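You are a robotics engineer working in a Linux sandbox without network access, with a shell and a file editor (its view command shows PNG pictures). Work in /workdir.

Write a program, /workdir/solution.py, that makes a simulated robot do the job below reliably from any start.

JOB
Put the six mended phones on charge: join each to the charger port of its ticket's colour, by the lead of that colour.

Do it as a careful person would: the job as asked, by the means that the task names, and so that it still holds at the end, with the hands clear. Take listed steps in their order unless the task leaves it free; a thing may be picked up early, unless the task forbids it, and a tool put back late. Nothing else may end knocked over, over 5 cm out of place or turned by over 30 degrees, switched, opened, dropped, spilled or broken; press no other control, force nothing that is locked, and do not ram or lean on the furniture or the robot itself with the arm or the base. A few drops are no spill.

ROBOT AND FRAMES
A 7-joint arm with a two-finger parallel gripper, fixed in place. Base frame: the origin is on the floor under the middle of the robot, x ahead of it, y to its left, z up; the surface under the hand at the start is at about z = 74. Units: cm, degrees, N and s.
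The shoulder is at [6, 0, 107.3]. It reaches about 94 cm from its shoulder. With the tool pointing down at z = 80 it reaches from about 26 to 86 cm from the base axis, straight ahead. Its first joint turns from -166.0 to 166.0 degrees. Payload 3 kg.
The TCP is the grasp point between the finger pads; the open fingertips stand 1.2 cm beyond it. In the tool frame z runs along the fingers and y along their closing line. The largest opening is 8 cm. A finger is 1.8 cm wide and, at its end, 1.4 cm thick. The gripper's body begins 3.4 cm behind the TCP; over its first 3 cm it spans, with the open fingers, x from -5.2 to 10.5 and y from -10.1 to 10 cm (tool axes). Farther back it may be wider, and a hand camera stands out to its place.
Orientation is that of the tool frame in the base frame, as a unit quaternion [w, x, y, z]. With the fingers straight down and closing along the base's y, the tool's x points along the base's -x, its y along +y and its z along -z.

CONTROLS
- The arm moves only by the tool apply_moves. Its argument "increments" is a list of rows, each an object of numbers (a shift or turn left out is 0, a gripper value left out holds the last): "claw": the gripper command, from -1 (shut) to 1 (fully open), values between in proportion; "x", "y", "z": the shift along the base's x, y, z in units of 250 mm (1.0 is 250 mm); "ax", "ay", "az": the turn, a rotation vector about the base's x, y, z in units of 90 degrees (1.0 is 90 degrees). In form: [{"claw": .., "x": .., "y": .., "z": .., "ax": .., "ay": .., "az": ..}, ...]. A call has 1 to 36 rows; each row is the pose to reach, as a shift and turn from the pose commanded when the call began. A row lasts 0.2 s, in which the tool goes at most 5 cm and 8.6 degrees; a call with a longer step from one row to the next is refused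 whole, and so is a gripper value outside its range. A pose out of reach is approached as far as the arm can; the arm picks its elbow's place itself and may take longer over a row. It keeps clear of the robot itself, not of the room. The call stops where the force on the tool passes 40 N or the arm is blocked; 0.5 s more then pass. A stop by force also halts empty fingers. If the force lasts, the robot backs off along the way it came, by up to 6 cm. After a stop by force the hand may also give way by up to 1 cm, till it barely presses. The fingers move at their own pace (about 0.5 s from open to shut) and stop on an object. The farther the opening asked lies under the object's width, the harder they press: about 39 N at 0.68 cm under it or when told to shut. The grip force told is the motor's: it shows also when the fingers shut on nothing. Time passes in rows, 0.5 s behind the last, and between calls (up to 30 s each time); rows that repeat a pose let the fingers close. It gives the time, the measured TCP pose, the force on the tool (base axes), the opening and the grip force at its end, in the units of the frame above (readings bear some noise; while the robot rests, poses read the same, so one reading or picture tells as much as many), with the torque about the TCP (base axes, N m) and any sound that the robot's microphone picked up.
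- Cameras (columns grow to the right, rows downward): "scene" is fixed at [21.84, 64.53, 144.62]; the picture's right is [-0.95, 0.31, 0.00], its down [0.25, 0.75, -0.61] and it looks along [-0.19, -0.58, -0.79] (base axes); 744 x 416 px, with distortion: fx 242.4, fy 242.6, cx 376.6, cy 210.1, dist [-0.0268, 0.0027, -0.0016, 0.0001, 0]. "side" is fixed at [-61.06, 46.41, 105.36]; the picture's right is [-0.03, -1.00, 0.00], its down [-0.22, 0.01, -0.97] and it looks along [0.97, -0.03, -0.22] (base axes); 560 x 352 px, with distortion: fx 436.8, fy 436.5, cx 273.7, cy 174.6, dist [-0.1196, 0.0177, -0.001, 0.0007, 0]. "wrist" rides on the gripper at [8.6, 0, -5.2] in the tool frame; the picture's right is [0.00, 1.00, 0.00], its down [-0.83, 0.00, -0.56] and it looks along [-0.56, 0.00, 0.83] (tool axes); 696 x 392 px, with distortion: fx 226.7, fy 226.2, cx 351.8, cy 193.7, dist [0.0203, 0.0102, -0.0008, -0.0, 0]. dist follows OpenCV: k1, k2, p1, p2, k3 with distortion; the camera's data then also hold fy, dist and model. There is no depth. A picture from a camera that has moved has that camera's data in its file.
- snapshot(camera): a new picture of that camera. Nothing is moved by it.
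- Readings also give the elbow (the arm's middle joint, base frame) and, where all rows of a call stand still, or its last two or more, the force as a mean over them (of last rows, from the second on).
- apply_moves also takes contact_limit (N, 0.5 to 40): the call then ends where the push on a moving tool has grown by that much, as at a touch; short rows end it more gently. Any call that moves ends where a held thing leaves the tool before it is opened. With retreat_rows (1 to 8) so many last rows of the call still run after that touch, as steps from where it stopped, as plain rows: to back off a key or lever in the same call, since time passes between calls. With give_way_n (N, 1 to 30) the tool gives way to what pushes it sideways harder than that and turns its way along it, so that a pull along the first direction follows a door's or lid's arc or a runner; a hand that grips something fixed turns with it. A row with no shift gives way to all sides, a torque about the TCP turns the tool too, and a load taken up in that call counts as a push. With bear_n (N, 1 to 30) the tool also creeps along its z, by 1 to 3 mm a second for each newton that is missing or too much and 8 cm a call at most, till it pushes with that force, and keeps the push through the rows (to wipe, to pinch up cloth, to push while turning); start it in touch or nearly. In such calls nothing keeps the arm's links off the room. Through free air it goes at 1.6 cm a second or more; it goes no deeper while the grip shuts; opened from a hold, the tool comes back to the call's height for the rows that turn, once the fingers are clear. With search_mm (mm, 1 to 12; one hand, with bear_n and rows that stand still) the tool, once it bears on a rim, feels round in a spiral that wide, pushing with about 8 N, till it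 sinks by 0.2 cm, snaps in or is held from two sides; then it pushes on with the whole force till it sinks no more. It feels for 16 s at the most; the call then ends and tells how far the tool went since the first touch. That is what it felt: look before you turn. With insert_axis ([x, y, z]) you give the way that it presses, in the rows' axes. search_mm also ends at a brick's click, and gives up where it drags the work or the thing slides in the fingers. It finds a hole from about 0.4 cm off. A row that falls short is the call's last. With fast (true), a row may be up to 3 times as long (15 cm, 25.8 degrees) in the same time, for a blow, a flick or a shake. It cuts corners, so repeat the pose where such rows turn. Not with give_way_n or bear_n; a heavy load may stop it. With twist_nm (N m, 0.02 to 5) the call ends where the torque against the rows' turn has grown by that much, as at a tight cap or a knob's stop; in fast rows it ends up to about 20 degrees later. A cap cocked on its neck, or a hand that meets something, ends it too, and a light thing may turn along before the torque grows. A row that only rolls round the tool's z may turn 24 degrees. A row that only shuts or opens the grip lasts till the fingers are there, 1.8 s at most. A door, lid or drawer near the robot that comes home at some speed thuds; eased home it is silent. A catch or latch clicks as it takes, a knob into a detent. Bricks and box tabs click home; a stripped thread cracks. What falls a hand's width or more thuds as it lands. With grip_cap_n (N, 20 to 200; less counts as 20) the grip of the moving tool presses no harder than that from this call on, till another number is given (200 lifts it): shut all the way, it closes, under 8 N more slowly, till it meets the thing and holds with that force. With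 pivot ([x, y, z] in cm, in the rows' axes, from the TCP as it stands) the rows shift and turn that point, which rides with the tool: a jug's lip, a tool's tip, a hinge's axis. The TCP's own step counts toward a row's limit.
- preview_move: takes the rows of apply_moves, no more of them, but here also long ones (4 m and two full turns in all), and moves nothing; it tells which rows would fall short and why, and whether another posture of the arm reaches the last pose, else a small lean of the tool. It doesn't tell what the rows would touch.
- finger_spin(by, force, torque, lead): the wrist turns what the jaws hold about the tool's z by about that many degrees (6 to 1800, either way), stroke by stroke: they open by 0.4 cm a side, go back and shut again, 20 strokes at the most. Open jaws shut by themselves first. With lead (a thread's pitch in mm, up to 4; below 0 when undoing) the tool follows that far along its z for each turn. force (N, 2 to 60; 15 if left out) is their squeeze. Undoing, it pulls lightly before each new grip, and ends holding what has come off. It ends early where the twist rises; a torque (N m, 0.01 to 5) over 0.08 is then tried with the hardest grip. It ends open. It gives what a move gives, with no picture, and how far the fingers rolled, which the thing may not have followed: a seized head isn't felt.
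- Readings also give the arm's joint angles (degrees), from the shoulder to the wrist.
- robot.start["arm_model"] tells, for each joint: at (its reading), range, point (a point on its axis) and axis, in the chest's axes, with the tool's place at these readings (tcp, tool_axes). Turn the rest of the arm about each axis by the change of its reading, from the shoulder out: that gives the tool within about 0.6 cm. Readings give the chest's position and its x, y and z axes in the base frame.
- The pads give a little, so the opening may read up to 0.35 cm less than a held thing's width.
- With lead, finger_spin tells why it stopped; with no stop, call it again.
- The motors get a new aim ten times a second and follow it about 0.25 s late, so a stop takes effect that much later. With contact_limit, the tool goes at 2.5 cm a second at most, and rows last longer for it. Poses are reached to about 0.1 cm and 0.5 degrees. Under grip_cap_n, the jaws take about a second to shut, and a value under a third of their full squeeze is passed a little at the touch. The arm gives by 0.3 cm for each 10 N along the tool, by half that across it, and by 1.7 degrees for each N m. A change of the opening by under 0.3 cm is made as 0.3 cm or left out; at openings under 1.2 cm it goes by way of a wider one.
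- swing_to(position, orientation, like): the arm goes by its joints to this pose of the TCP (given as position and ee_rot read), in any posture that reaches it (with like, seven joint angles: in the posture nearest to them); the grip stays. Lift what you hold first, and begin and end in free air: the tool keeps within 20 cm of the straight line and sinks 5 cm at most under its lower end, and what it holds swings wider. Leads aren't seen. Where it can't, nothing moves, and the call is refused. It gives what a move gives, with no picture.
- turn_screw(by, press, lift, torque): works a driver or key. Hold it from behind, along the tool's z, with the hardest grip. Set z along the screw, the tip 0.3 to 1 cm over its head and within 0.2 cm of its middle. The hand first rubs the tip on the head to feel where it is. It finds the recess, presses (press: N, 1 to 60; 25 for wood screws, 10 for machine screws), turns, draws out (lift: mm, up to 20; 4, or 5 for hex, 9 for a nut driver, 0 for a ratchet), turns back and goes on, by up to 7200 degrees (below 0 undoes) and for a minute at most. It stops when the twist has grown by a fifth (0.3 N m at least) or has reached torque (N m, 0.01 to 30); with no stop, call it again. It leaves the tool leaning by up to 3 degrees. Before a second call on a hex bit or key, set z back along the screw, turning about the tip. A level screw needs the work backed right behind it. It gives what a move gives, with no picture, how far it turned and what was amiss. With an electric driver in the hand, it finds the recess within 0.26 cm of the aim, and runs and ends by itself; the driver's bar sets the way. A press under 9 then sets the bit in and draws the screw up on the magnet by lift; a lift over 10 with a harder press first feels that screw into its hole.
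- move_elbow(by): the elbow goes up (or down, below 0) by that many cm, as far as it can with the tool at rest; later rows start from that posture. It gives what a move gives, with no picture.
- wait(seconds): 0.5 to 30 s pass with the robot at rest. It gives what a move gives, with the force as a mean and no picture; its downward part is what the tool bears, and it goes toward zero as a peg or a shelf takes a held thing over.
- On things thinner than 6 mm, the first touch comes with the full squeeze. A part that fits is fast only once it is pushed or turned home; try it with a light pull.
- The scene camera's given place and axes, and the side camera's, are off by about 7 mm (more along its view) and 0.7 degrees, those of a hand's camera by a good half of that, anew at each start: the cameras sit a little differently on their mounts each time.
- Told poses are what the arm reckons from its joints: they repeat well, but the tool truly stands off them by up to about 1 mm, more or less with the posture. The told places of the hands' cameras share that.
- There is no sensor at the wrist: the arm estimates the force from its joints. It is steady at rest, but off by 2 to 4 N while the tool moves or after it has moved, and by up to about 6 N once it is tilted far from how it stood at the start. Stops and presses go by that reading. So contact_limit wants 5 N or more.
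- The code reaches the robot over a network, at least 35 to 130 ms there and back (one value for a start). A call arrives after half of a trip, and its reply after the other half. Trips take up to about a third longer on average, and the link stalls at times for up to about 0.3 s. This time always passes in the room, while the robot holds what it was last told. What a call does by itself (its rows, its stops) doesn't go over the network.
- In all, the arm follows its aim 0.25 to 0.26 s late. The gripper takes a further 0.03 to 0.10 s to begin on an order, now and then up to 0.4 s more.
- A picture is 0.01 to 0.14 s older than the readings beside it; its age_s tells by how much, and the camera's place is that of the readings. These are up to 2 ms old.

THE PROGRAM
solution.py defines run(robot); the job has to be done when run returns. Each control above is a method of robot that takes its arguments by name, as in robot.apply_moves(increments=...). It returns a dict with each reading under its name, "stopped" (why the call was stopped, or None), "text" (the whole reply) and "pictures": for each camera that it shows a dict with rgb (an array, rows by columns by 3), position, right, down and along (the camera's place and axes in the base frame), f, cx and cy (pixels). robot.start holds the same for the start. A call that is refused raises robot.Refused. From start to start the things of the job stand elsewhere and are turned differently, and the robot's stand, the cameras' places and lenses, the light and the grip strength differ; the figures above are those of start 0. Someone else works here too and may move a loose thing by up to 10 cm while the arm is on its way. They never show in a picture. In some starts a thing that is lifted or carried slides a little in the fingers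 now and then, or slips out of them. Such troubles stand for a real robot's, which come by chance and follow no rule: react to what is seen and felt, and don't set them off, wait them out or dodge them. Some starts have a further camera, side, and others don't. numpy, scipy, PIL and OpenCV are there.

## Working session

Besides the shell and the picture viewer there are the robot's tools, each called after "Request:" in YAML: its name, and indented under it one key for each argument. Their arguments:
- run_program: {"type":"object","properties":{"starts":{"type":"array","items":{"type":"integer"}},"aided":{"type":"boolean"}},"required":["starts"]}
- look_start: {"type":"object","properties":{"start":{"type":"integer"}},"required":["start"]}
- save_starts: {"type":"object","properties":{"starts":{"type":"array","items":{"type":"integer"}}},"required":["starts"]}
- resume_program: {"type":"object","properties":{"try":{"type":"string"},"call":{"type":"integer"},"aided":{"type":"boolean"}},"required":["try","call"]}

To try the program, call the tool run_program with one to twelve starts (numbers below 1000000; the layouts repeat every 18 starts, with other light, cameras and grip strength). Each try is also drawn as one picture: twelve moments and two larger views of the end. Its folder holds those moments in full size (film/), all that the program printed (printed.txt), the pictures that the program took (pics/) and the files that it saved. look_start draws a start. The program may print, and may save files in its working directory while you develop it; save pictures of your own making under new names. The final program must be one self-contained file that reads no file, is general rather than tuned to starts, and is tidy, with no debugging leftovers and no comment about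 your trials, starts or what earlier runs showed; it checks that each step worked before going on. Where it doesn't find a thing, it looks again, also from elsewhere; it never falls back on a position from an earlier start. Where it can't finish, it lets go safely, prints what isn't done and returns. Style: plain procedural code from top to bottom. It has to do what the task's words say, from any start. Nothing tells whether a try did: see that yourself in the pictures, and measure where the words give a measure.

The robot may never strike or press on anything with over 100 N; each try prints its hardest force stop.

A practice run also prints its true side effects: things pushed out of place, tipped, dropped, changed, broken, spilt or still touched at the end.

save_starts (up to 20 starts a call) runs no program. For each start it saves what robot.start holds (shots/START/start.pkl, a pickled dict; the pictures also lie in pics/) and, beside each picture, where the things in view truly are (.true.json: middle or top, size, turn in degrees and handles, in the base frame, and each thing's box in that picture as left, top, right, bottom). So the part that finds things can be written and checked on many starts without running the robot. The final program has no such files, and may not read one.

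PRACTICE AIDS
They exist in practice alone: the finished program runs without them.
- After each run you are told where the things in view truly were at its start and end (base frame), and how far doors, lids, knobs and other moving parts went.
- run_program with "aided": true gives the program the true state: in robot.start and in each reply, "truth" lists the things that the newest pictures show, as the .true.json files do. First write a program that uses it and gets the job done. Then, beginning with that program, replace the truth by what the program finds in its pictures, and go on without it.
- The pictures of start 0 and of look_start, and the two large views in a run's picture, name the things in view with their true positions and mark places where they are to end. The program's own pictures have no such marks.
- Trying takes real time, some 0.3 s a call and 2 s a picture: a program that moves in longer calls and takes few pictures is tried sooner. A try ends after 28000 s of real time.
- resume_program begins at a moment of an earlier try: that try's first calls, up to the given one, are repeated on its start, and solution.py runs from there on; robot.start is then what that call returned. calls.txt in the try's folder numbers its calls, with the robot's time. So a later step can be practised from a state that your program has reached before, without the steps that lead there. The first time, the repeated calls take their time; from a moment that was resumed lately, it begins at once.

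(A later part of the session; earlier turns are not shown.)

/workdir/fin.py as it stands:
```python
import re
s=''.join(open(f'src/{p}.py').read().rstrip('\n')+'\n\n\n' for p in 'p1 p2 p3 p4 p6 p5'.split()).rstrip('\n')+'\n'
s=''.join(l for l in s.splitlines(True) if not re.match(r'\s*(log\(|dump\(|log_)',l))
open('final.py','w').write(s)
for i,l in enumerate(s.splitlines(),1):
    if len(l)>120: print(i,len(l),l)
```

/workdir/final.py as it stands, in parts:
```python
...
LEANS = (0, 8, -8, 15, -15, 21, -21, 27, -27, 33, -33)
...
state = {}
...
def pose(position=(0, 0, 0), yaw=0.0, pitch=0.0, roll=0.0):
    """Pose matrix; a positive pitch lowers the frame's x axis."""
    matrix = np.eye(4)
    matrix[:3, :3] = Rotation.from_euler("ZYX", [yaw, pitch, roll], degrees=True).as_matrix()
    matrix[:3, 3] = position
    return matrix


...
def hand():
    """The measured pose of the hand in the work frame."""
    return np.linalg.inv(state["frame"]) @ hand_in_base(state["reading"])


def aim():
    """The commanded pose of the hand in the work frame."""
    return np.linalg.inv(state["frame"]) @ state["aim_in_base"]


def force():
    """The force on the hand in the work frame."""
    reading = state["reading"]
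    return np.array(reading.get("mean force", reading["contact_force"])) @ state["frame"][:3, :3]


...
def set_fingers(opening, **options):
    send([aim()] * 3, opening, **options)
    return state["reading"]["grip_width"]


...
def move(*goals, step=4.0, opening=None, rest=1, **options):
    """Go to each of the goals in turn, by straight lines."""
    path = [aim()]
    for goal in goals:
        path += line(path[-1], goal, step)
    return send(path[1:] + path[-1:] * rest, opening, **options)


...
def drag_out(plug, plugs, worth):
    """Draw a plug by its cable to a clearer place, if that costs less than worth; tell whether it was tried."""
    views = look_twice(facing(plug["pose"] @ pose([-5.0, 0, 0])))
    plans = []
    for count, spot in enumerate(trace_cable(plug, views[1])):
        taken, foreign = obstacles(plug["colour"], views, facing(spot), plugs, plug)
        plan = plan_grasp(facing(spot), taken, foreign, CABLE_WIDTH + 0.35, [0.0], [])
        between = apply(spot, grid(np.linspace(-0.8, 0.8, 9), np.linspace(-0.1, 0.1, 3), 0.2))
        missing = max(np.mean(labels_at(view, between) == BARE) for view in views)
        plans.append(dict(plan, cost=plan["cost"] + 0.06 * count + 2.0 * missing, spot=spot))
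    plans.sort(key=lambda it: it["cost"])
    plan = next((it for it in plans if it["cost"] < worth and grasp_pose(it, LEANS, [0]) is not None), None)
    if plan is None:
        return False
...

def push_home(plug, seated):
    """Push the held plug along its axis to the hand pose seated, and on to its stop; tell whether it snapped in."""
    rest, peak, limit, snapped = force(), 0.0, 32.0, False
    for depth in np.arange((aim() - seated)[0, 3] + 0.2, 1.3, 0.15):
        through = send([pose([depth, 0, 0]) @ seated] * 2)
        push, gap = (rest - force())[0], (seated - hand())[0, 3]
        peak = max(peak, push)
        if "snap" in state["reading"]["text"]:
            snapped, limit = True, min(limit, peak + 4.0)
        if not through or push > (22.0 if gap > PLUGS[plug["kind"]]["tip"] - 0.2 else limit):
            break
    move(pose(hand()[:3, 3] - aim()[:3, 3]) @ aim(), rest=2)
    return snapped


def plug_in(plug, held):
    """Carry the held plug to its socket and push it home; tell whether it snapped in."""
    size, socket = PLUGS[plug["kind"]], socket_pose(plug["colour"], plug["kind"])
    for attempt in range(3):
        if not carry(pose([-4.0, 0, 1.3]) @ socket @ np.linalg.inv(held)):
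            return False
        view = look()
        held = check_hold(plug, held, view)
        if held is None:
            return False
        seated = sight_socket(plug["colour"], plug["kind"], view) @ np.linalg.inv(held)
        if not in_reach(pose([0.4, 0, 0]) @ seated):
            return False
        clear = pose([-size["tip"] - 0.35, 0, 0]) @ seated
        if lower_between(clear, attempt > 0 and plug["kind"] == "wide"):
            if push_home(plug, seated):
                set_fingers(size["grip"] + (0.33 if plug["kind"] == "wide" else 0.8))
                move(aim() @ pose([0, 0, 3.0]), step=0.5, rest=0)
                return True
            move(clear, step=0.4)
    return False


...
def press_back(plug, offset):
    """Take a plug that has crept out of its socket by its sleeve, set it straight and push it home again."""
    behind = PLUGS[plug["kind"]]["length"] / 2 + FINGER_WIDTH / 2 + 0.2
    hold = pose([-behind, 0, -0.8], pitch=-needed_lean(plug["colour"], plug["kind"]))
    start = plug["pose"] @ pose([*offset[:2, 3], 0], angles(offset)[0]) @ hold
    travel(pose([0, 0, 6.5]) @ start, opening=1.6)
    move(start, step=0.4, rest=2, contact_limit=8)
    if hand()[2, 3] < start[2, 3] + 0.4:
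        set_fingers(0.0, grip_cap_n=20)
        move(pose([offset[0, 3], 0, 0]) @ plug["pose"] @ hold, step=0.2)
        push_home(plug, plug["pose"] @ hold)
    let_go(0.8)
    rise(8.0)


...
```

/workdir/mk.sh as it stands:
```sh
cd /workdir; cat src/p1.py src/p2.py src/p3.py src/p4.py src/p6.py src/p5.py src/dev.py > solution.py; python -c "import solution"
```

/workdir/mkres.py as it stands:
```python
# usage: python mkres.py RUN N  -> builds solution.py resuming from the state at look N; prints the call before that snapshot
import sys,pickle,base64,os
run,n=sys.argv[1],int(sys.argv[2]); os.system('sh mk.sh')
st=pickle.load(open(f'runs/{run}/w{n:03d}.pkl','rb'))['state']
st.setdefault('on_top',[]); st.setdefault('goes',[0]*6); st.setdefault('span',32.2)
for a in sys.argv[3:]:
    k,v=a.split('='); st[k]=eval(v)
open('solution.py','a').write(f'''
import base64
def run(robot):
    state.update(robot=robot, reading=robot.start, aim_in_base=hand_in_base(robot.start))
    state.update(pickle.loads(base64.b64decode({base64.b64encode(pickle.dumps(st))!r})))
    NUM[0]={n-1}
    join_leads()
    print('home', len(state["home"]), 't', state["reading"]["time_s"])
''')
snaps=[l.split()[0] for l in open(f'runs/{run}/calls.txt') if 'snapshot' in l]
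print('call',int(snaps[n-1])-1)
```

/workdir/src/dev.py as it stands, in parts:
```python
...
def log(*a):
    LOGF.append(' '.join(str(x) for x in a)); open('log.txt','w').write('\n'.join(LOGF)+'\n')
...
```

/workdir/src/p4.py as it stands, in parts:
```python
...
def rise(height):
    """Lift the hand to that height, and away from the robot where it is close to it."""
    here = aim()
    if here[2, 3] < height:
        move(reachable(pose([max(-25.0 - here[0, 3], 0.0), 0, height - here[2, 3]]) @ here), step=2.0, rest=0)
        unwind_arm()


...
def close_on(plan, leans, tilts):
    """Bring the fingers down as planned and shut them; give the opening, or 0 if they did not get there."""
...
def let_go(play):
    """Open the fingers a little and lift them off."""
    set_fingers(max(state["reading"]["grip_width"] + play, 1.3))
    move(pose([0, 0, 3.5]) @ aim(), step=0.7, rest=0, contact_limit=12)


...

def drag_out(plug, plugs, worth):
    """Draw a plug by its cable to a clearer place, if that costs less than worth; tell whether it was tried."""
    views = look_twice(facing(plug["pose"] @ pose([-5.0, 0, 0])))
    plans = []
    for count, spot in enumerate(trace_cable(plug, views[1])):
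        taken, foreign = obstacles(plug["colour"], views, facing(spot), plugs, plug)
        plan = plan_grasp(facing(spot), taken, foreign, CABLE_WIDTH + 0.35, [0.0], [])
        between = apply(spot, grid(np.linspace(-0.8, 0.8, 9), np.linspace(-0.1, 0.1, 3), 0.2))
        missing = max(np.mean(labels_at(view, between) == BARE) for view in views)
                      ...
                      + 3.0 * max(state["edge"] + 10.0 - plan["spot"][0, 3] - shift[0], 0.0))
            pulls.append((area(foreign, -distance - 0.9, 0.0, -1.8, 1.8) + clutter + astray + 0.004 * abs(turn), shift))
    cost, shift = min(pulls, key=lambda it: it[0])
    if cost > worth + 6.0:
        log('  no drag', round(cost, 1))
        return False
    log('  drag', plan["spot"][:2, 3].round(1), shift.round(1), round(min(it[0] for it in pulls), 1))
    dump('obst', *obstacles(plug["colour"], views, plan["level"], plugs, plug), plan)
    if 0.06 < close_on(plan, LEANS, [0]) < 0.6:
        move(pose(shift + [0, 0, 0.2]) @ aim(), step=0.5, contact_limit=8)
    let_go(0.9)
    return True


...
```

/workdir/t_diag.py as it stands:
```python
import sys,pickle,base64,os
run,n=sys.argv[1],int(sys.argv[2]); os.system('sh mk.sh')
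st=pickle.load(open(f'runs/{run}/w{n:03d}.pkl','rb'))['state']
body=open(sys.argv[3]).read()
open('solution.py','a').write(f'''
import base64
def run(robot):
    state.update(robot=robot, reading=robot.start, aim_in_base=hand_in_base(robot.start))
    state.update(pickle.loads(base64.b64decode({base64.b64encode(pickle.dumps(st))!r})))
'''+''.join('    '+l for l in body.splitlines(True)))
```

Request:
resume_program:
  try: "055_start6096"
  call: 856

```text
start 6096: the program ran to its end; ended at 1165 s after 24 calls; force stops 0; side effects: ch lead purple is still touched; picture: runs/056_start6096/film.png
truly, at the start (base frame, cm): yellow lead middle [40.0, 8.6, 74.2]; wide yellow plug middle [52.2, 6.7, 74.4], turned -111.0 degrees; slim yellow plug middle [50.3, 1.8, 74.3], turned -111.0 degrees; red lead middle [30.2, 33.2, 74.2]; wide red plug middle [41.9, 28.9, 74.4], turned -122.0 degrees; slim red plug middle [39.1, 24.5, 74.3], turned -122.0 degrees; green lead middle [32.1, -16.9, 74.2]; wide green plug middle [43.2, -11.5, 74.4], turned -76.0 degrees; slim green plug middle [44.5, -16.5, 74.3], turned -76.0 degrees; purple lead middle [36.4, 21.3, 74.2]; wide purple plug middle [47.6, 15.9, 74.4], turned -128.0 degrees; slim purple plug middle [44.4, 11.8, 74.3], turned -128.0 degrees; orange lead middle [35.9, -38.5, 74.2]; wide orange plug middle [46.2, -31.5, 74.4], turned -68.0 degrees; slim orange plug middle [48.1, -36.3, 74.3], turned -68.0 degrees; blue lead middle [38.0, -6.6, 74.2]
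truly, at the end (base frame, cm): yellow lead middle [39.9, 8.4, 74.2]; wide yellow plug middle [52.2, 6.7, 74.4], turned -111.0 degrees; slim yellow plug middle [50.3, 1.8, 74.3], turned -111.0 degrees; red lead middle [45.0, 15.7, 75.0]; wide red plug middle [55.2, 7.8, 76.4], turned -93.0 degrees; slim red plug middle [55.3, 23.6, 76.6], turned -89.0 degrees; green lead middle [45.1, 7.5, 75.2]; wide green plug middle [55.2, -1.4, 76.4], turned -94.0 degrees; slim green plug middle [55.3, 15.0, 76.6], turned -89.0 degrees; purple lead middle [43.5, -11.7, 80.5]; wide purple plug middle [55.2, -7.9, 76.5], turned -86.0 degrees; slim purple plug middle [55.1, -14.9, 76.9], turned -93.0 degrees; orange lead middle [45.3, -9.2, 75.5]; wide orange plug middle [55.2, 4.5, 76.5], turned -86.0 degrees; slim orange plug middle [55.0, -23.1, 76.7], turned -105.0 degrees; blue lead middle [43.9, -6.3, 77.5]
start [-18.31 -10.52   0.29] [2.2 0.8 1. ] 0.3 20.3 stopped in row 6: the force on the tool changed by as much as was asked; the commanded pose now lies on the row's line, as far along as the tool got
open [-18.43 -10.52   0.22] [0.7 0.2 1.5] 1.31 0.0 None
up [-18.49 -10.56   1.19] [-1.   0.7 -0. ] 1.29 0.2 None
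up [-18.43 -10.53   2.19] [-1.6  0.6  0.6] 1.29 0.3 None
up [-18.43 -10.53   3.16] [-0.7  0.4 -0.4] 1.29 0.5 None
up [-18.4  -10.51   4.2 ] [-1.1  0.3 -0.6] 1.29 0.4 None
up [-18.38 -10.53   5.23] [-1.1  0.6 -1.7] 1.31 0.0 None
up [-18.41 -10.49   6.15] [ 0.8  0.9 -2.3] 1.31 0.7 None
up [-18.31 -10.52   7.22] [ 0.7  1.5 -2.6] 1.35 1.3 None
up [-18.26 -10.46   8.19] [ 3.6  2.2 -3.1] 1.37 3.4 None
up [-18.17 -10.41   9.12] [ 6.4  3.  -5. ] 1.39 3.8 None
open [-18.06 -10.42   9.05] [-0.3 -0.  -1.4] 2.53 0.1 None
open [-17.93 -10.36   9.04] [ 2.  -0.3 -2.6] 3.97 0.0 None
open [-17.39 -10.39   8.91] [ 8.4 -0.  -4.9] 5.87 0.0 None
open [-16.6  -10.39   8.8 ] [ 9.   0.2 -5.5] 7.85 0.1 None
```

```bash
cd /workdir && ls runs/056_start6096/pics | grep png; python - <<'EOF'
import cv2,glob,numpy as np
fs=sorted(glob.glob('/workdir/runs/056_start6096/pics/*wrist.png'))
print(fs)
ims=[cv2.imread(f)[120:392,170:530] for f in fs[-9:]]
ims=[cv2.resize(i,None,fx=1.5,fy=1.5,interpolation=cv2.INTER_CUBIC) for i in ims]
while len(ims)%3: ims.append(ims[0]*0)
cv2.imwrite('/workdir/v/a.png',np.vstack([np.hstack(ims[i:i+3]) for i in range(0,len(ims),3)]))
EOF
```

```text
913_wrist.png
915_wrist.png
919_wrist.png
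923_wrist.png
927_wrist.png
928_scene.png
930_wrist.png
932_wrist.png
934_wrist.png
936_wrist.png
['/workdir/runs/056_start6096/pics/913_wrist.png', '/workdir/runs/056_start6096/pics/915_wrist.png', '/workdir/runs/056_start6096/pics/919_wrist.png', '/workdir/runs/056_start6096/pics/923_wrist.png', '/workdir/runs/056_start6096/pics/927_wrist.png', '/workdir/runs/056_start6096/pics/930_wrist.png', '/workdir/runs/056_start6096/pics/932_wrist.png', '/workdir/runs/056_start6096/pics/934_wrist.png', '/workdir/runs/056_start6096/pics/936_wrist.png']
```

View /workdir/v/a.png

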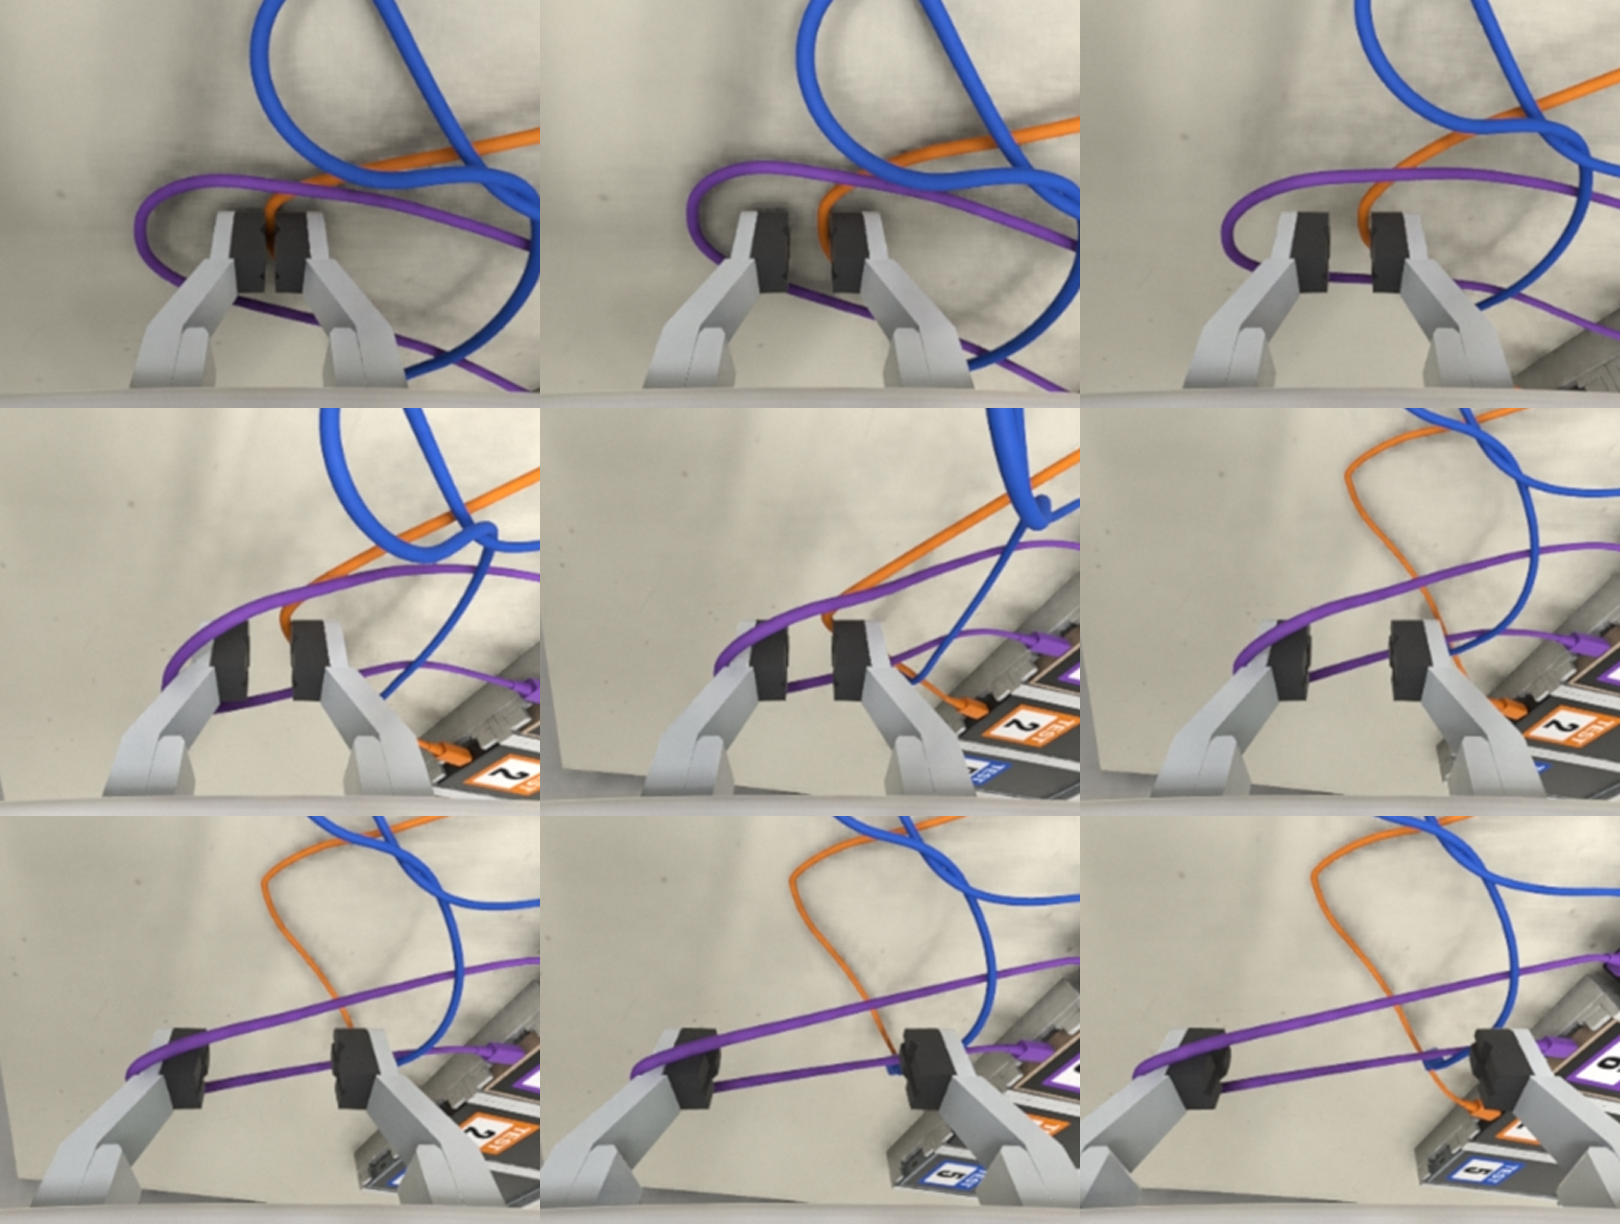

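```bash
cd /workdir && for f in runs/0[3-5]*/log.txt; do n=$(grep -c "PULLED" $f); m=$(grep -c "passed its limit" $f); if [ $n -gt 0 -o $m -gt 0 ]; then echo "$f pulled $n stops $m"; fi; done; ls runs/0[3-5]*/log.txt | wc -l; for f in runs/04[0-9]*/log.txt; do if grep -q PULLED $f; then echo "== $f"; grep -v "push \|socket\|UW\|costs" $f | grep -B5 "PULLED" | sed 's/the force on the tool changed by as much as was asked; the commanded pose now lies on the row.s line, as far along as the tool got/CONTACT/; s/(the readings are from after the stop); the commanded pose is now the measured one//' | cut -c1-190; fi; done
```

```text
runs/030_start81/log.txt pulled 0 stops 1
runs/033_start99/log.txt pulled 0 stops 1
runs/043_start3112/log.txt pulled 0 stops 2
runs/049_start5042/log.txt pulled 3 stops 0
runs/055_start6005/log.txt pulled 0 stops 1
runs/055_start6096/log.txt pulled 4 stops 2
64
== runs/049_start5042/log.txt
  plan {'cost': 12.55, 'hold': -0.6, 'opening': 2.54, 'entry': -0.6, 'gap': 2.54, 'side': 0.0, 'squeeze': 200.0, 'draw_back': -0.0} way 1.0 [w208] [w209]
  drag plans [10.9, 11.9, 12.4, 13.2, 13.4, 14.3, 14.7, 16.3, 18.9, 19.2, 21.2, 23.7, 24.6, 24.9, 25.3, 25.6, 27.8, 27.9, 30.5, 31.0] 10.6 [w210]
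  held [0.64 0.   0.06] [0.  3.2 0. ] -> [ 0.72 -0.01  0.06] [-0.9  4.5 -0. ] [0.32] cov 0.0 1.12
  UNCLEAN True
  put down [ -7.  -27.4   0. ] [w211] [w212] [w213] [w214] [w215]
  PULLED slim purple plug 0 45
--
32 slim blue plug of 1 [ -4.9 -23.8   0.3] [-30.   0.   0.] t 2257.2 [w284] [w285]
  inspect [ -4.95 -23.73   0.59] [-29.  14.  -1.] [0.42 0.85] 0.79 [1.27, 1.21, 1.28, 1.2, 1.29]
  plan {'cost': 19.49, 'hold': -0.91, 'opening': 2.06, 'entry': -0.91, 'gap': 2.06, 'side': 0.15, 'squeeze': 200.0, 'draw_back': -0.0} way 1.0 [w286] [w287]
  drag plans [11.4, 12.1, 12.7, 12.7, 14.5, 16.5, 18.0, 18.2, 19.5, 20.6, 21.3, 21.6, 22.0, 23.7, 24.4, 26.4, 26.5, 28.1, 31.4, 31.4] 17.5
  drag [ -9.5 -19.8] [-6.  -0.2 -0. ] 1.3 [w288] [w289] [w290] [w291] [w292]
  PULLED slim orange plug 0 72
--
  inspect [ -5.61 -24.83   0.52] [-35.  14.   0.] [0.92 0.88] 0.75 [1.79, 1.35, 1.55, 1.55, 1.8]
  plan {'cost': 28.79, 'hold': -0.91, 'opening': 2.05, 'entry': -1.5, 'gap': 2.05, 'side': 0.15, 'squeeze': 200.0, 'draw_back': -0.0} way 1.0 [w319] [w320]
  drag plans [11.1, 11.1, 11.7, 13.2, 15.4, 19.4, 22.3, 22.8, 24.4, 24.4, 24.7, 25.2, 26.2, 27.5, 30.7, 31.1, 32.1, 32.1, 33.9, 34.1] 26.8
  drag [ -9.8 -20.5] [-6.   0.5 -0. ] 1.0
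  STOP stopped in row 3: CONTACT [-10.28 -20.46   0.26] [-15.73 -19.99   0.3 ] [-2.6  2.5 -0.6] [w321] [w322] [w323] [w324] [w325]
  PULLED slim orange plug 7 65
```

```bash
cd /workdir && cp -r src old/src_056 && python - <<'EOF'
s=open('src/p4.py').read()
old='''    if 0.06 < close_on(plan, LEANS, [0]) < 0.6:
        move(pose(shift + [0, 0, 0.2]) @ aim(), step=0.5, contact_limit=8)
    let_go(0.9)
'''
new='''    if 0.06 < close_on(plan, LEANS, [0]) < 0.6:
        draw(shift + [0, 0, 0.2])
    let_go(0.9)
'''
assert old in s
s=s.replace(old,new)
old='''def drag_out(plug'''
new='''def draw(shift):
    """Draw the pinched cable along the bench; where something holds it, go back so that it lies slack again."""
    start = aim()
    if not move(pose(shift) @ start, step=0.5, contact_limit=8):
        move(start, step=0.5, contact_limit=12)


def drag_out(plug'''
s=s.replace(old,new)
open('src/p4.py','w').write(s)
EOF
cat > d1.txt <<'EOF'
def tell(w):
    print(w, hand()[:3,3].round(2), force().round(1), state['reading']['grip_width'], state['reading']['grasp_force'], (state['reading']['stopped'] or '')[:60])
tell('start')
draw(np.array([-4,-0.2,0.2])); tell('drawn')
robot.snapshot(camera='wrist')
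let_go(0.9); tell('let go')
robot.snapshot(camera='wrist')
rise(9.0); tell('up')
robot.snapshot(camera='wrist')
set_fingers(8.0); tell('open')
robot.snapshot(camera='wrist')
EOF
python t_diag.py 055_start6096 121 d1.txt
```

```text
(no output)
```

Request:
resume_program:
  try: "055_start6096"
  call: 855

```text
start 6096: the program ran to its end; ended at 1149 s after 11 calls; force stops 0; side effects: none; picture: runs/057_start6096/film.png
truly, at the start (base frame, cm): yellow lead middle [40.0, 8.6, 74.2]; wide yellow plug middle [52.2, 6.7, 74.4], turned -111.0 degrees; slim yellow plug middle [50.3, 1.8, 74.3], turned -111.0 degrees; red lead middle [30.2, 33.2, 74.2]; wide red plug middle [41.9, 28.9, 74.4], turned -122.0 degrees; slim red plug middle [39.1, 24.5, 74.3], turned -122.0 degrees; green lead middle [32.1, -16.9, 74.2]; wide green plug middle [43.2, -11.5, 74.4], turned -76.0 degrees; slim green plug middle [44.5, -16.5, 74.3], turned -76.0 degrees; purple lead middle [36.4, 21.3, 74.2]; wide purple plug middle [47.6, 15.9, 74.4], turned -128.0 degrees; slim purple plug middle [44.4, 11.8, 74.3], turned -128.0 degrees; orange lead middle [35.9, -38.5, 74.2]; wide orange plug middle [46.2, -31.5, 74.4], turned -68.0 degrees; slim orange plug middle [48.1, -36.3, 74.3], turned -68.0 degrees; blue lead middle [38.0, -6.6, 74.2]
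truly, at the end (base frame, cm): yellow lead middle [39.9, 8.4, 74.2]; wide yellow plug middle [52.2, 6.7, 74.4], turned -111.0 degrees; slim yellow plug middle [50.3, 1.8, 74.3], turned -111.0 degrees; red lead middle [45.0, 15.7, 75.0]; wide red plug middle [55.2, 7.8, 76.4], turned -93.0 degrees; slim red plug middle [55.3, 23.6, 76.6], turned -89.0 degrees; green lead middle [45.1, 7.5, 75.2]; wide green plug middle [55.2, -1.4, 76.4], turned -94.0 degrees; slim green plug middle [55.3, 15.0, 76.6], turned -89.0 degrees; purple lead middle [43.3, -11.2, 75.0]; wide purple plug middle [55.2, -7.9, 76.4], turned -86.0 degrees; slim purple plug middle [55.3, -15.0, 76.6], turned -90.0 degrees; orange lead middle [45.2, -9.2, 75.1]; wide orange plug middle [55.2, 4.5, 76.4], turned -86.0 degrees; slim orange plug middle [55.1, -23.3, 76.6], turned -99.0 degrees; blue lead middle [43.5, -7.0, 75.5]
start [-16.92 -10.47   0.13] [-1.1  0.5  0.9] 0.29 19.6 
drawn [-17.27 -10.44   0.09] [-6.3  1.4 12.9] 0.29 19.6 stopped in row 4: the force on the tool changed by as much a
let go [-17.33 -10.45   3.55] [-0.6  0.3 -1.5] 1.29 0.0 
up [-17.28 -10.42   8.96] [-1.5  0.3 -0.4] 1.29 0.0 
open [-17.28 -10.42   8.97] [-1.7  0.1 -0.3] 8.0 0.1
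```

```bash
cd /workdir && python - <<'EOF'
import glob,re,numpy as np
rows=[];pb=[]
for f in glob.glob('runs/0[45]*/log.txt'):
    L=open(f).read().splitlines()
    for i,l in enumerate(L):
        if l.startswith('  push'):
            tr=re.findall(r'(-?[\d.]+):(-?[\d.]+):\[(-?\d+),(-?\d+),(-?\d+)\]',l)
            p=[int(t[2]) for t in tr]
            if 'sleeve' in L[i-1] or 'sleeve' in L[i-2]: pb.append((f[5:18],l.split()[1],[(t[1],t[2]) for t in tr][-6:]))
            elif l.split()[1]=='True': rows.append(max(p))
print(np.percentile(rows,[0,10,50,90,99,100]),len(rows))
for r in pb: print(r)
EOF
```

```text
[11.   14.   17.   23.   30.05 34.  ] 296
('055_start6077', 'False', [('0.07', '14'), ('-0.05', '13'), ('-0.11', '17'), ('-0.14', '22'), ('-0.16', '27'), ('-0.17', '30')])
('043_start3112', 'False', [('-0.14', '8'), ('-0.18', '12'), ('-0.23', '15'), ('-0.32', '16'), ('-0.34', '19'), ('-0.35', '23')])
('046_start4205', 'False', [('-0.02', '15'), ('-0.03', '19'), ('-0.12', '22'), ('-0.22', '25'), ('-0.23', '28'), ('-0.24', '35')])
('046_start4205', 'False', [('0.05', '16'), ('-0.1', '17'), ('-0.22', '21'), ('-0.23', '25'), ('-0.24', '32'), ('-0.25', '35')])
('046_start4205', 'False', [('-0.16', '8'), ('-0.17', '12'), ('-0.33', '14'), ('-0.4', '15'), ('-0.41', '20'), ('-0.41', '24')])
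('055_start6089', 'False', [('0.11', '16'), ('0.1', '19'), ('-0.12', '20'), ('-0.15', '21'), ('-0.17', '25'), ('-0.18', '29')])
('049_start5015', 'False', [('0.14', '15'), ('-0.01', '16'), ('-0.09', '17'), ('-0.16', '22'), ('-0.18', '25'), ('-0.19', '32')])
('049_start5080', 'False', [('0.09', '13'), ('0.01', '15'), ('-0.13', '16'), ('-0.25', '16'), ('-0.39', '18'), ('-0.41', '22')])
('049_start5080', 'False', [('0.02', '15'), ('-0.14', '15'), ('-0.22', '18'), ('-0.23', '22'), ('-0.24', '28'), ('-0.24', '31')])
('049_start5080', 'False', [('0.03', '14'), ('-0.07', '16'), ('-0.23', '18'), ('-0.25', '21'), ('-0.25', '27'), ('-0.26', '29')])
('049_start5080', 'False', [('0.08', '13'), ('0.03', '14'), ('-0.09', '16'), ('-0.23', '16'), ('-0.36', '17'), ('-0.4', '21')])
('049_start5138', 'False', [('0.06', '17'), ('-0.03', '20'), ('-0.22', '20'), ('-0.28', '22'), ('-0.28', '27'), ('-0.26', '29')])
('049_start5042', 'False', [('0.11', '14'), ('0.1', '16'), ('0.04', '19'), ('-0.04', '20'), ('-0.15', '21'), ('-0.16', '25')])
('049_start5042', 'False', [('0.12', '14'), ('0.05', '18'), ('-0.05', '20'), ('-0.12', '23'), ('-0.12', '28'), ('-0.12', '31')])
('049_start5042', 'False', [('0.06', '15'), ('0.03', '20'), ('-0.01', '21'), ('-0.14', '23'), ('-0.14', '26'), ('-0.15', '32')])
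('055_start6032', 'False', [('0.13', '17'), ('-0.04', '21'), ('-0.09', '22'), ('-0.15', '24'), ('-0.15', '30'), ('-0.15', '33')])
('055_start6032', 'False', [('0.0', '12'), ('-0.01', '14'), ('-0.11', '14'), ('-0.18', '16'), ('-0.2', '23'), ('-0.21', '26')])
('055_start6005', 'False', [('-0.04', '15'), ('-0.11', '18'), ('-0.23', '19'), ('-0.23', '25'), ('-0.23', '28'), ('-0.24', '35')])
('055_start6005', 'False', [('-0.02', '17'), ('-0.11', '18'), ('-0.22', '20'), ('-0.22', '27'), ('-0.22', '30'), ('-0.22', '4')])
('040_start2009', 'False', [('0.14', '12'), ('0.13', '15'), ('0.11', '17'), ('0.01', '20'), ('-0.14', '20'), ('-0.31', '23')])
('049_start5033', 'False', [('-0.01', '15'), ('-0.11', '16'), ('-0.22', '19'), ('-0.24', '22'), ('-0.24', '28'), ('-0.24', '33')])
('055_start6061', 'False', [('0.16', '18'), ('0.09', '21'), ('-0.04', '23'), ('-0.19', '21'), ('-0.19', '26'), ('-0.2', '30')])
('049_start5004', 'False', [('0.01', '14'), ('-0.08', '18'), ('-0.18', '19'), ('-0.24', '23'), ('-0.24', '27'), ('-0.24', '33')])
('049_start5004', 'False', [('0.0', '15'), ('-0.1', '16'), ('-0.21', '18'), ('-0.22', '21'), ('-0.24', '25'), ('-0.27', '30')])
('055_start6096', 'False', [('0.01', '16'), ('-0.03', '19'), ('-0.15', '19'), ('-0.21', '22'), ('-0.22', '24'), ('-0.22', '30')])
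('055_start6096', 'False', [('0.04', '15'), ('0.01', '19'), ('-0.02', '21'), ('-0.1', '22'), ('-0.22', '26'), ('-0.22', '28')])
('055_start6096', 'False', [('-0.05', '12'), ('-0.06', '17'), ('-0.11', '19'), ('-0.17', '19'), ('-0.25', '21'), ('-0.25', '25')])
('055_start6096', 'False', [('-0.08', '11'), ('-0.08', '14'), ('-0.08', '18'), ('-0.17', '20'), ('-0.28', '21'), ('-0.33', '25')])
('055_start6001', 'False', [('-0.0', '17'), ('-0.11', '19'), ('-0.21', '21'), ('-0.21', '23'), ('-0.23', '29'), ('-0.24', '31')])
('049_start5023', 'False', [('-0.02', '16'), ('-0.07', '19'), ('-0.17', '20'), ('-0.2', '25'), ('-0.2', '28'), ('-0.2', '33')])
('049_start5023', 'False', [('0.0', '15'), ('-0.11', '15'), ('-0.19', '19'), ('-0.2', '23'), ('-0.21', '27'), ('-0.2', '33')])
('055_start6076', 'False', [('-0.06', '19'), ('-0.12', '21'), ('-0.23', '23'), ('-0.27', '27'), ('-0.27', '30'), ('-0.26', '35')])
('055_start6076', 'False', [('-0.01', '17'), ('-0.06', '18'), ('-0.22', '19'), ('-0.28', '20'), ('-0.28', '26'), ('-0.28', '31')])
('055_start6091', 'False', [('0.16', '13'), ('0.0', '12'), ('-0.15', '16'), ('-0.19', '19'), ('-0.19', '23'), ('-0.19', '26')])
```

```bash
cd /workdir && cp old/src_056/p4.py src/p4.py && python - <<'EOF'
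s=open('src/p4.py').read()
def rep(a,b):
    global s
    assert s.count(a)==1,a
    s=s.replace(a,b)
rep('''        move(pose(shift + [0, 0, 0.2]) @ aim(), step=0.5, contact_limit=8)
    let_go(0.9)
''','''        pinched = pose([0, 0, 0.2]) @ aim()
        if not move(pose(shift) @ pinched, step=0.5, contact_limit=8):
            move(pinched, step=0.5, contact_limit=8)
    let_go(0.9)
''')
rep('''    """Draw a plug by its cable to a clearer place, if that costs less than worth; tell whether it was tried."""
''','''    """Draw a plug by its cable to a clearer place, if that costs less than worth; tell whether it was tried.

    Where something holds the cable, the hand goes back before it opens, so that nothing stays taut on the fingers.
    """
''')
rep('''def push_home(plug, seated):''','''def push_home(plug, seated, limit):''')
rep('''rest, peak, limit, snapped = force(), 0.0, 32.0, False''','''rest, peak, snapped = force(), 0.0, False''')
rep('''if push_home(plug, seated):''','''if push_home(plug, seated, 32.0):''')
rep('''push_home(plug, plug["pose"] @ hold)''','''push_home(plug, plug["pose"] @ hold, 27.0)''')
open('src/p4.py','w').write(s)
EOF
python fin.py; python flake.py final.py; python mkres.py 055_start6096 113; grep -n "w11[2-9]" runs/055_start6096/log.txt | cut -c1-200
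```

```text
unused globals ['run']
move UNDEFINED {'opening', 'rest', 'step'}
{'robot', 'wall', 'told_mount', 'mistaken', 'home', 'aim_in_base', 'edge', 'mount', 'tries', 'phones', 'ports', 'on_top', 'reading', 'frame', 'goes', 'misses', 'span'}
call 807
111:  plan {'cost': 0.02, 'hold': -0.2, 'opening': 2.53, 'entry': -0.2, 'gap': 2.53, 'side': 0.0, 'squeeze': 200.0, 'draw_back': -0.0} way 1.0 [w112]
114:  push True [-1.4  0.   1.2] [ 0.11 -0.01 -0.06] -1.02:0.98:[0,0,0] -0.87:0.83:[0,-1,1] -0.72:0.73:[1,0,3] -0.57:0.66:[3,-1,4] -0.42:0.56:[4,-1,4] -0.27:0.49:[7,-1,2] -0.12:0.43:[9,-1,2] 0.03:0.35
118:13 slim blue plug of 3 [ -9.5 -20.1   0.6] [-60.  -0.  90.] t 1096.5 [w118] [w119]
```

Request:
resume_program:
  try: "055_start6096"
  call: 807

```text
start 6096: the program ran to its end; ended at 1679 s after 514 calls; force stops 2, the hardest at 40 N; side effects: none; picture: runs/058_start6096/film.png
truly, at the start (base frame, cm): yellow lead middle [40.0, 8.6, 74.2]; wide yellow plug middle [52.2, 6.7, 74.4], turned -111.0 degrees; slim yellow plug middle [50.3, 1.8, 74.3], turned -111.0 degrees; red lead middle [30.2, 33.2, 74.2]; wide red plug middle [41.9, 28.9, 74.4], turned -122.0 degrees; slim red plug middle [39.1, 24.5, 74.3], turned -122.0 degrees; green lead middle [32.1, -16.9, 74.2]; wide green plug middle [43.2, -11.5, 74.4], turned -76.0 degrees; slim green plug middle [44.5, -16.5, 74.3], turned -76.0 degrees; purple lead middle [36.4, 21.3, 74.2]; wide purple plug middle [47.6, 15.9, 74.4], turned -128.0 degrees; slim purple plug middle [44.4, 11.8, 74.3], turned -128.0 degrees; orange lead middle [35.9, -38.5, 74.2]; wide orange plug middle [46.2, -31.5, 74.4], turned -68.0 degrees; slim orange plug middle [48.1, -36.3, 74.3],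 turned -68.0 degrees; blue lead middle [38.0, -6.6, 74.2]
truly, at the end (base frame, cm): yellow lead middle [46.3, 16.5, 75.2]; wide yellow plug middle [55.2, 1.5, 76.4], turned -90.0 degrees; slim yellow plug middle [55.3, 32.2, 76.6], turned 90.0 degrees; red lead middle [45.1, 15.8, 75.5]; wide red plug middle [55.2, 7.8, 76.4], turned -93.0 degrees; slim red plug middle [55.3, 23.6, 76.6], turned -89.0 degrees; green lead middle [45.2, 7.2, 75.0]; wide green plug middle [55.2, -1.5, 76.3], turned -90.0 degrees; slim green plug middle [55.3, 15.0, 76.6], turned -89.0 degrees; purple lead middle [43.3, -12.6, 75.1]; wide purple plug middle [55.2, -7.9, 76.4], turned -86.0 degrees; slim purple plug middle [55.3, -15.0, 76.6], turned -90.0 degrees; orange lead middle [45.5, -9.5, 74.9]; wide orange plug middle [55.2, 4.6, 76.4], turned -90.0 degrees; slim orange plug middle [55.3, -23.5, 76.5], turned -91.0 degrees; blue lead middle [49.0, -17.4, 76.1]
home 12 t 1679.0
```

```bash
cd /workdir && grep -v "UW\|costs\|socket" runs/058_start6096/log.txt | sed 's/the force on the tool changed by as much as was asked; the commanded pose now lies on the row.s line, as far along as the tool got/CONTACT/; s/(the readings are from after the stop); the commanded pose is now the measured one//' | sed -E 's/^(  push [A-Za-z]+) .*(( [^ ]+){5})$/\1 ...\2/' | cut -c1-200
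```

```text
0 slim blue plug of 3 [ -9.6 -20.    0.6] [-60.  -0.  90.] t 1097.6 [w118] [w119]
  inspect [ -9.46 -19.92   0.45] [-52.   7.  -2.] [0.62 0.56] 0.57 [1.19, 1.07, 0.77, 1.1, 1.09]
  plan {'cost': 17.9, 'hold': -0.91, 'opening': 2.1, 'entry': -0.91, 'gap': 2.1, 'side': 0.0, 'squeeze': 200.0, 'draw_back': -2.5} way 1.0 [w120] [w121]
  drag plans [14.4, 14.7, 15.0, 15.4, 15.5, 19.1, 20.5, 28.5, 31.4, 41.2, 41.7, 47.7, 52.9, 53.4, 57.9, 59.7, 59.8, 60.0, 62.2, 62.7] 15.9
  drag [-16.5 -11.5] [-4.   0.5 -0. ] 1.2
  STOP stopped in row 6: CONTACT [-17.92 -11.28   0.31] [-20.44 -10.99   0.3 ] [ 1.8 -1.   0.8] [w122] [w123] [w124] [w125] [w126]
1 slim blue plug of 3 [-10.6 -19.3   0.3] [-80.   0.   0.] t 1167.3 [w127] [w128]
  inspect [-10.65 -19.19   0.75] [-72.  17.  -2.] [0.88 0.89] 0.76 [1.76, 1.22, 1.61, 1.61, 1.73]
  plan {'cost': 5.25, 'hold': -0.3, 'opening': 1.7, 'entry': 2.75, 'gap': 0.0, 'side': 0.0, 'squeeze': 200.0, 'draw_back': -0.0} way 1.0 [w129]
  held [0.38 0.   0.56] [ 0. 20.  0.] -> [ 0.28 -0.02  0.58] [-0.8 16.3 -0.2] [0.62] cov 0.0 1.16
  STOP stopped in row 2: the force on the tool passed its limit at 40 N  [ -1.06 -32.22   2.1 ] [ -0.16 -32.15   1.98] [-3.8 -0.  -0.4]
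  push True ... 0.45:0.21:[18,-3,-7] 0.6:0.2:[22,-4,-7] 0.75:0.2:[26,-5,-10] 0.9:0.19:[30,-6,-11] 1.05:-0.16:[2,0,1]
  STOP stopped in row 5: the force on the tool passed its limit at 40 N  [ -1.24 -32.11   2.51] [ -1.88 -32.26   4.98] [-1.9 -0.5 -1.6] [w130] [w131] [w132] [w133] [w134]
2 LAY yellow 32.5 0.1 t 1253.0 [w135] [w136]
  pinch [-25.6  11.3] 0.2 spot [-25.4  11. ] 81.0 off 0.3 c 0.2 90.0 [w137] [w138] [w139] [w140] [w141]
3 slim yellow plug of 2 [-9.  34.   0.3] [0. 0. 0.] t 1321.3 [w142] [w143]
  inspect [-8.93 34.07  0.38] [-1.  0.  0.] [0.92 0.94] 0.84 [1.86, 1.42, 1.79, 1.66, 1.83]
  plan {'cost': 6.11, 'hold': -0.3, 'opening': 1.74, 'entry': 1.75, 'gap': 1.74, 'side': 0.0, 'squeeze': 200.0, 'draw_back': -0.0} way 1.0 [w144] [w145]
  drag plans [0.5, 0.5, 0.5, 0.6, 0.7, 0.7, 0.8, 0.8, 0.9, 1.0, 1.0, 1.1, 1.1, 1.1, 8.5, 21.4, 40.2, 57.2, 64.0, 64.9] 4.1
  drag [-15.1  34. ] [-5.2 -2.9 -0. ] 0.1 [w146] [w147] [w148] [w149] [w150]
4 wide yellow plug of 2 [-10.7  36.2   0.4] [0. 0. 0.] t 1377.8 [w151] [w152]
  inspect [-10.68  36.25   0.42] [-3.  1.  2.] [0.9  0.86] 0.86 [1.76, 1.3, 1.7, 1.84, 1.78]
  plan {'cost': 0.0, 'hold': -0.2, 'opening': 2.48, 'entry': -0.2, 'gap': 2.48, 'side': 0.0, 'squeeze': 200.0, 'draw_back': -0.0} way 1.0 [w153]
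  held [0.32 0.   0.17] [0.  4.1 0. ] -> [ 0.36 -0.01  0.14] [0.3 3.  0. ] [0.79] cov 0.0 1.5
  STOP stopped in row 4: CONTACT [-2.83  1.52  2.64] [-2.75  1.56  2.29] [-2.2  0.6  1.2]
  landed 0.0 0.0 [-0.07 -0.04  0.35]
  push True ... [w154] [w155] [w156] [w157] [w158]
5 slim yellow plug of 1 [-6.6 26.9  0.3] [40.  0.  0.] t 1465.9 [w159] [w160]
  inspect [-6.57 27.05  0.35] [39.  0. -0.] [0.92 0.91] 0.8 [1.83, 1.47, 1.82, 1.84, 1.84]
  plan {'cost': 0.0, 'hold': -0.3, 'opening': 2.08, 'entry': -0.3, 'gap': 2.08, 'side': 0.0, 'squeeze': 200.0, 'draw_back': -0.0} way 1.0 [w161]
  held [0.39 0.   0.19] [0.  3.1 0. ] -> [ 0.48 -0.02  0.15] [0. 3. 0.] [0.79] cov 0.0 1.1
  push True ... [w163] [w164] [w165] [w166] [w167]
  SEAT slim blue plug -0.06 [-1.  0.  0.] [0.92] [w168]
  SEAT slim orange plug 0.14 [-9.  1.  0.] [0.89]
  sleeve 0.44
  push False ... 0.81:-0.18:[18,0,-2] 0.96:-0.2:[19,0,-1] 1.11:-0.32:[21,0,-1] 1.26:-0.37:[23,0,-1] [w169]
  SEAT slim purple plug -0.05 [ 1. -0.  0.] [0.92] [w170]
  SEAT wide purple plug 0.09 [ 4. -0.  0.] [0.93] [w171]
  SEAT wide blue plug 0.03 [ 1. -0.  0.] [0.79] [w172]
  SEAT wide green plug 0.14 [ 3. -0.  0.] [0.91]
  sleeve 0.42
  push False ... 0.81:-0.04:[20,0,-6] 0.96:-0.13:[21,0,-6] 1.11:-0.21:[21,0,-5] 1.26:-0.23:[25,-1,-6] [w173]
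  SEAT wide yellow plug 0.03 [ 0. -0.  0.] [0.79] [w174]
  SEAT wide orange plug 0.1 [ 1. -0.  0.] [0.93]
  sleeve 0.44
  push False ... 0.85:-0.04:[19,0,-2] 1.0:-0.16:[20,-1,-2] 1.15:-0.22:[22,-1,-3] 1.3:-0.22:[27,-1,-5] [w175]
  SEAT wide red plug 0.09 [-1. -0.  0.] [0.91] [w176]
  SEAT slim green plug -0.06 [ 1. -0.  0.] [0.92] [w177]
  SEAT slim red plug -0.06 [ 1. -0.  0.] [0.92] [w178]
  SEAT slim yellow plug -0.09 [ 1. -0.  0.] [0.92] [w179] [w180] [w181] [w182] [w183] [w184]
  SEAT slim blue plug -0.07 [-1. -0.  0.] [0.92] [w185]
  SEAT slim orange plug -0.08 [ 0. -0.  0.] [0.92] [w186]
  SEAT slim purple plug -0.04 [ 0. -0.  0.] [0.92] [w187]
  SEAT wide purple plug 0.09 [ 4. -1.  0.] [0.93] [w188]
  SEAT wide blue plug 0.02 [ 2. -0.  0.] [0.79] [w189]
  SEAT wide green plug 0.09 [ 0. -0.  0.] [0.91] [w190]
  SEAT wide yellow plug 0.03 [ 0. -0.  0.] [0.79] [w191]
  SEAT wide orange plug 0.05 [ 1. -0.  0.] [0.8] [w192]
  SEAT wide red plug 0.11 [-2.  0.  0.] [0.86] [w193]
  SEAT slim green plug -0.06 [ 1. -0.  0.] [0.92] [w194]
  SEAT slim red plug -0.06 [ 1. -0.  0.] [0.92] [w195]
  SEAT slim yellow plug -0.1 [ 1. -0.  0.] [0.92]
```

```bash
cd /workdir && python fin.py && python flake.py final.py; cp final.py solution.py; cp final.py old/final_059.py; grep -n "log(\|dump(\|pickle\|open(" solution.py; awk 'length>120' solution.py | wc -l; wc -l solution.py; python -c "import solution"; python -c "
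print([(s,s%18) for s in (7002,7021,7040,7059,7078,7097,7116,7135,7154,7173,7192,7211)])"; ls runs | grep -c "start7[0-9][0-9][0-9]"
```

```text
unused globals ['run']
move UNDEFINED {'opening', 'rest', 'step'}
{'mount', 'frame', 'wall', 'robot', 'misses', 'edge', 'phones', 'on_top', 'span', 'mistaken', 'ports', 'tries', 'goes', 'told_mount', 'aim_in_base', 'home', 'reading'}
0
1399 solution.py
[(7002, 0), (7021, 1), (7040, 2), (7059, 3), (7078, 4), (7097, 5), (7116, 6), (7135, 7), (7154, 8), (7173, 9), (7192, 10), (7211, 11)]
0
```

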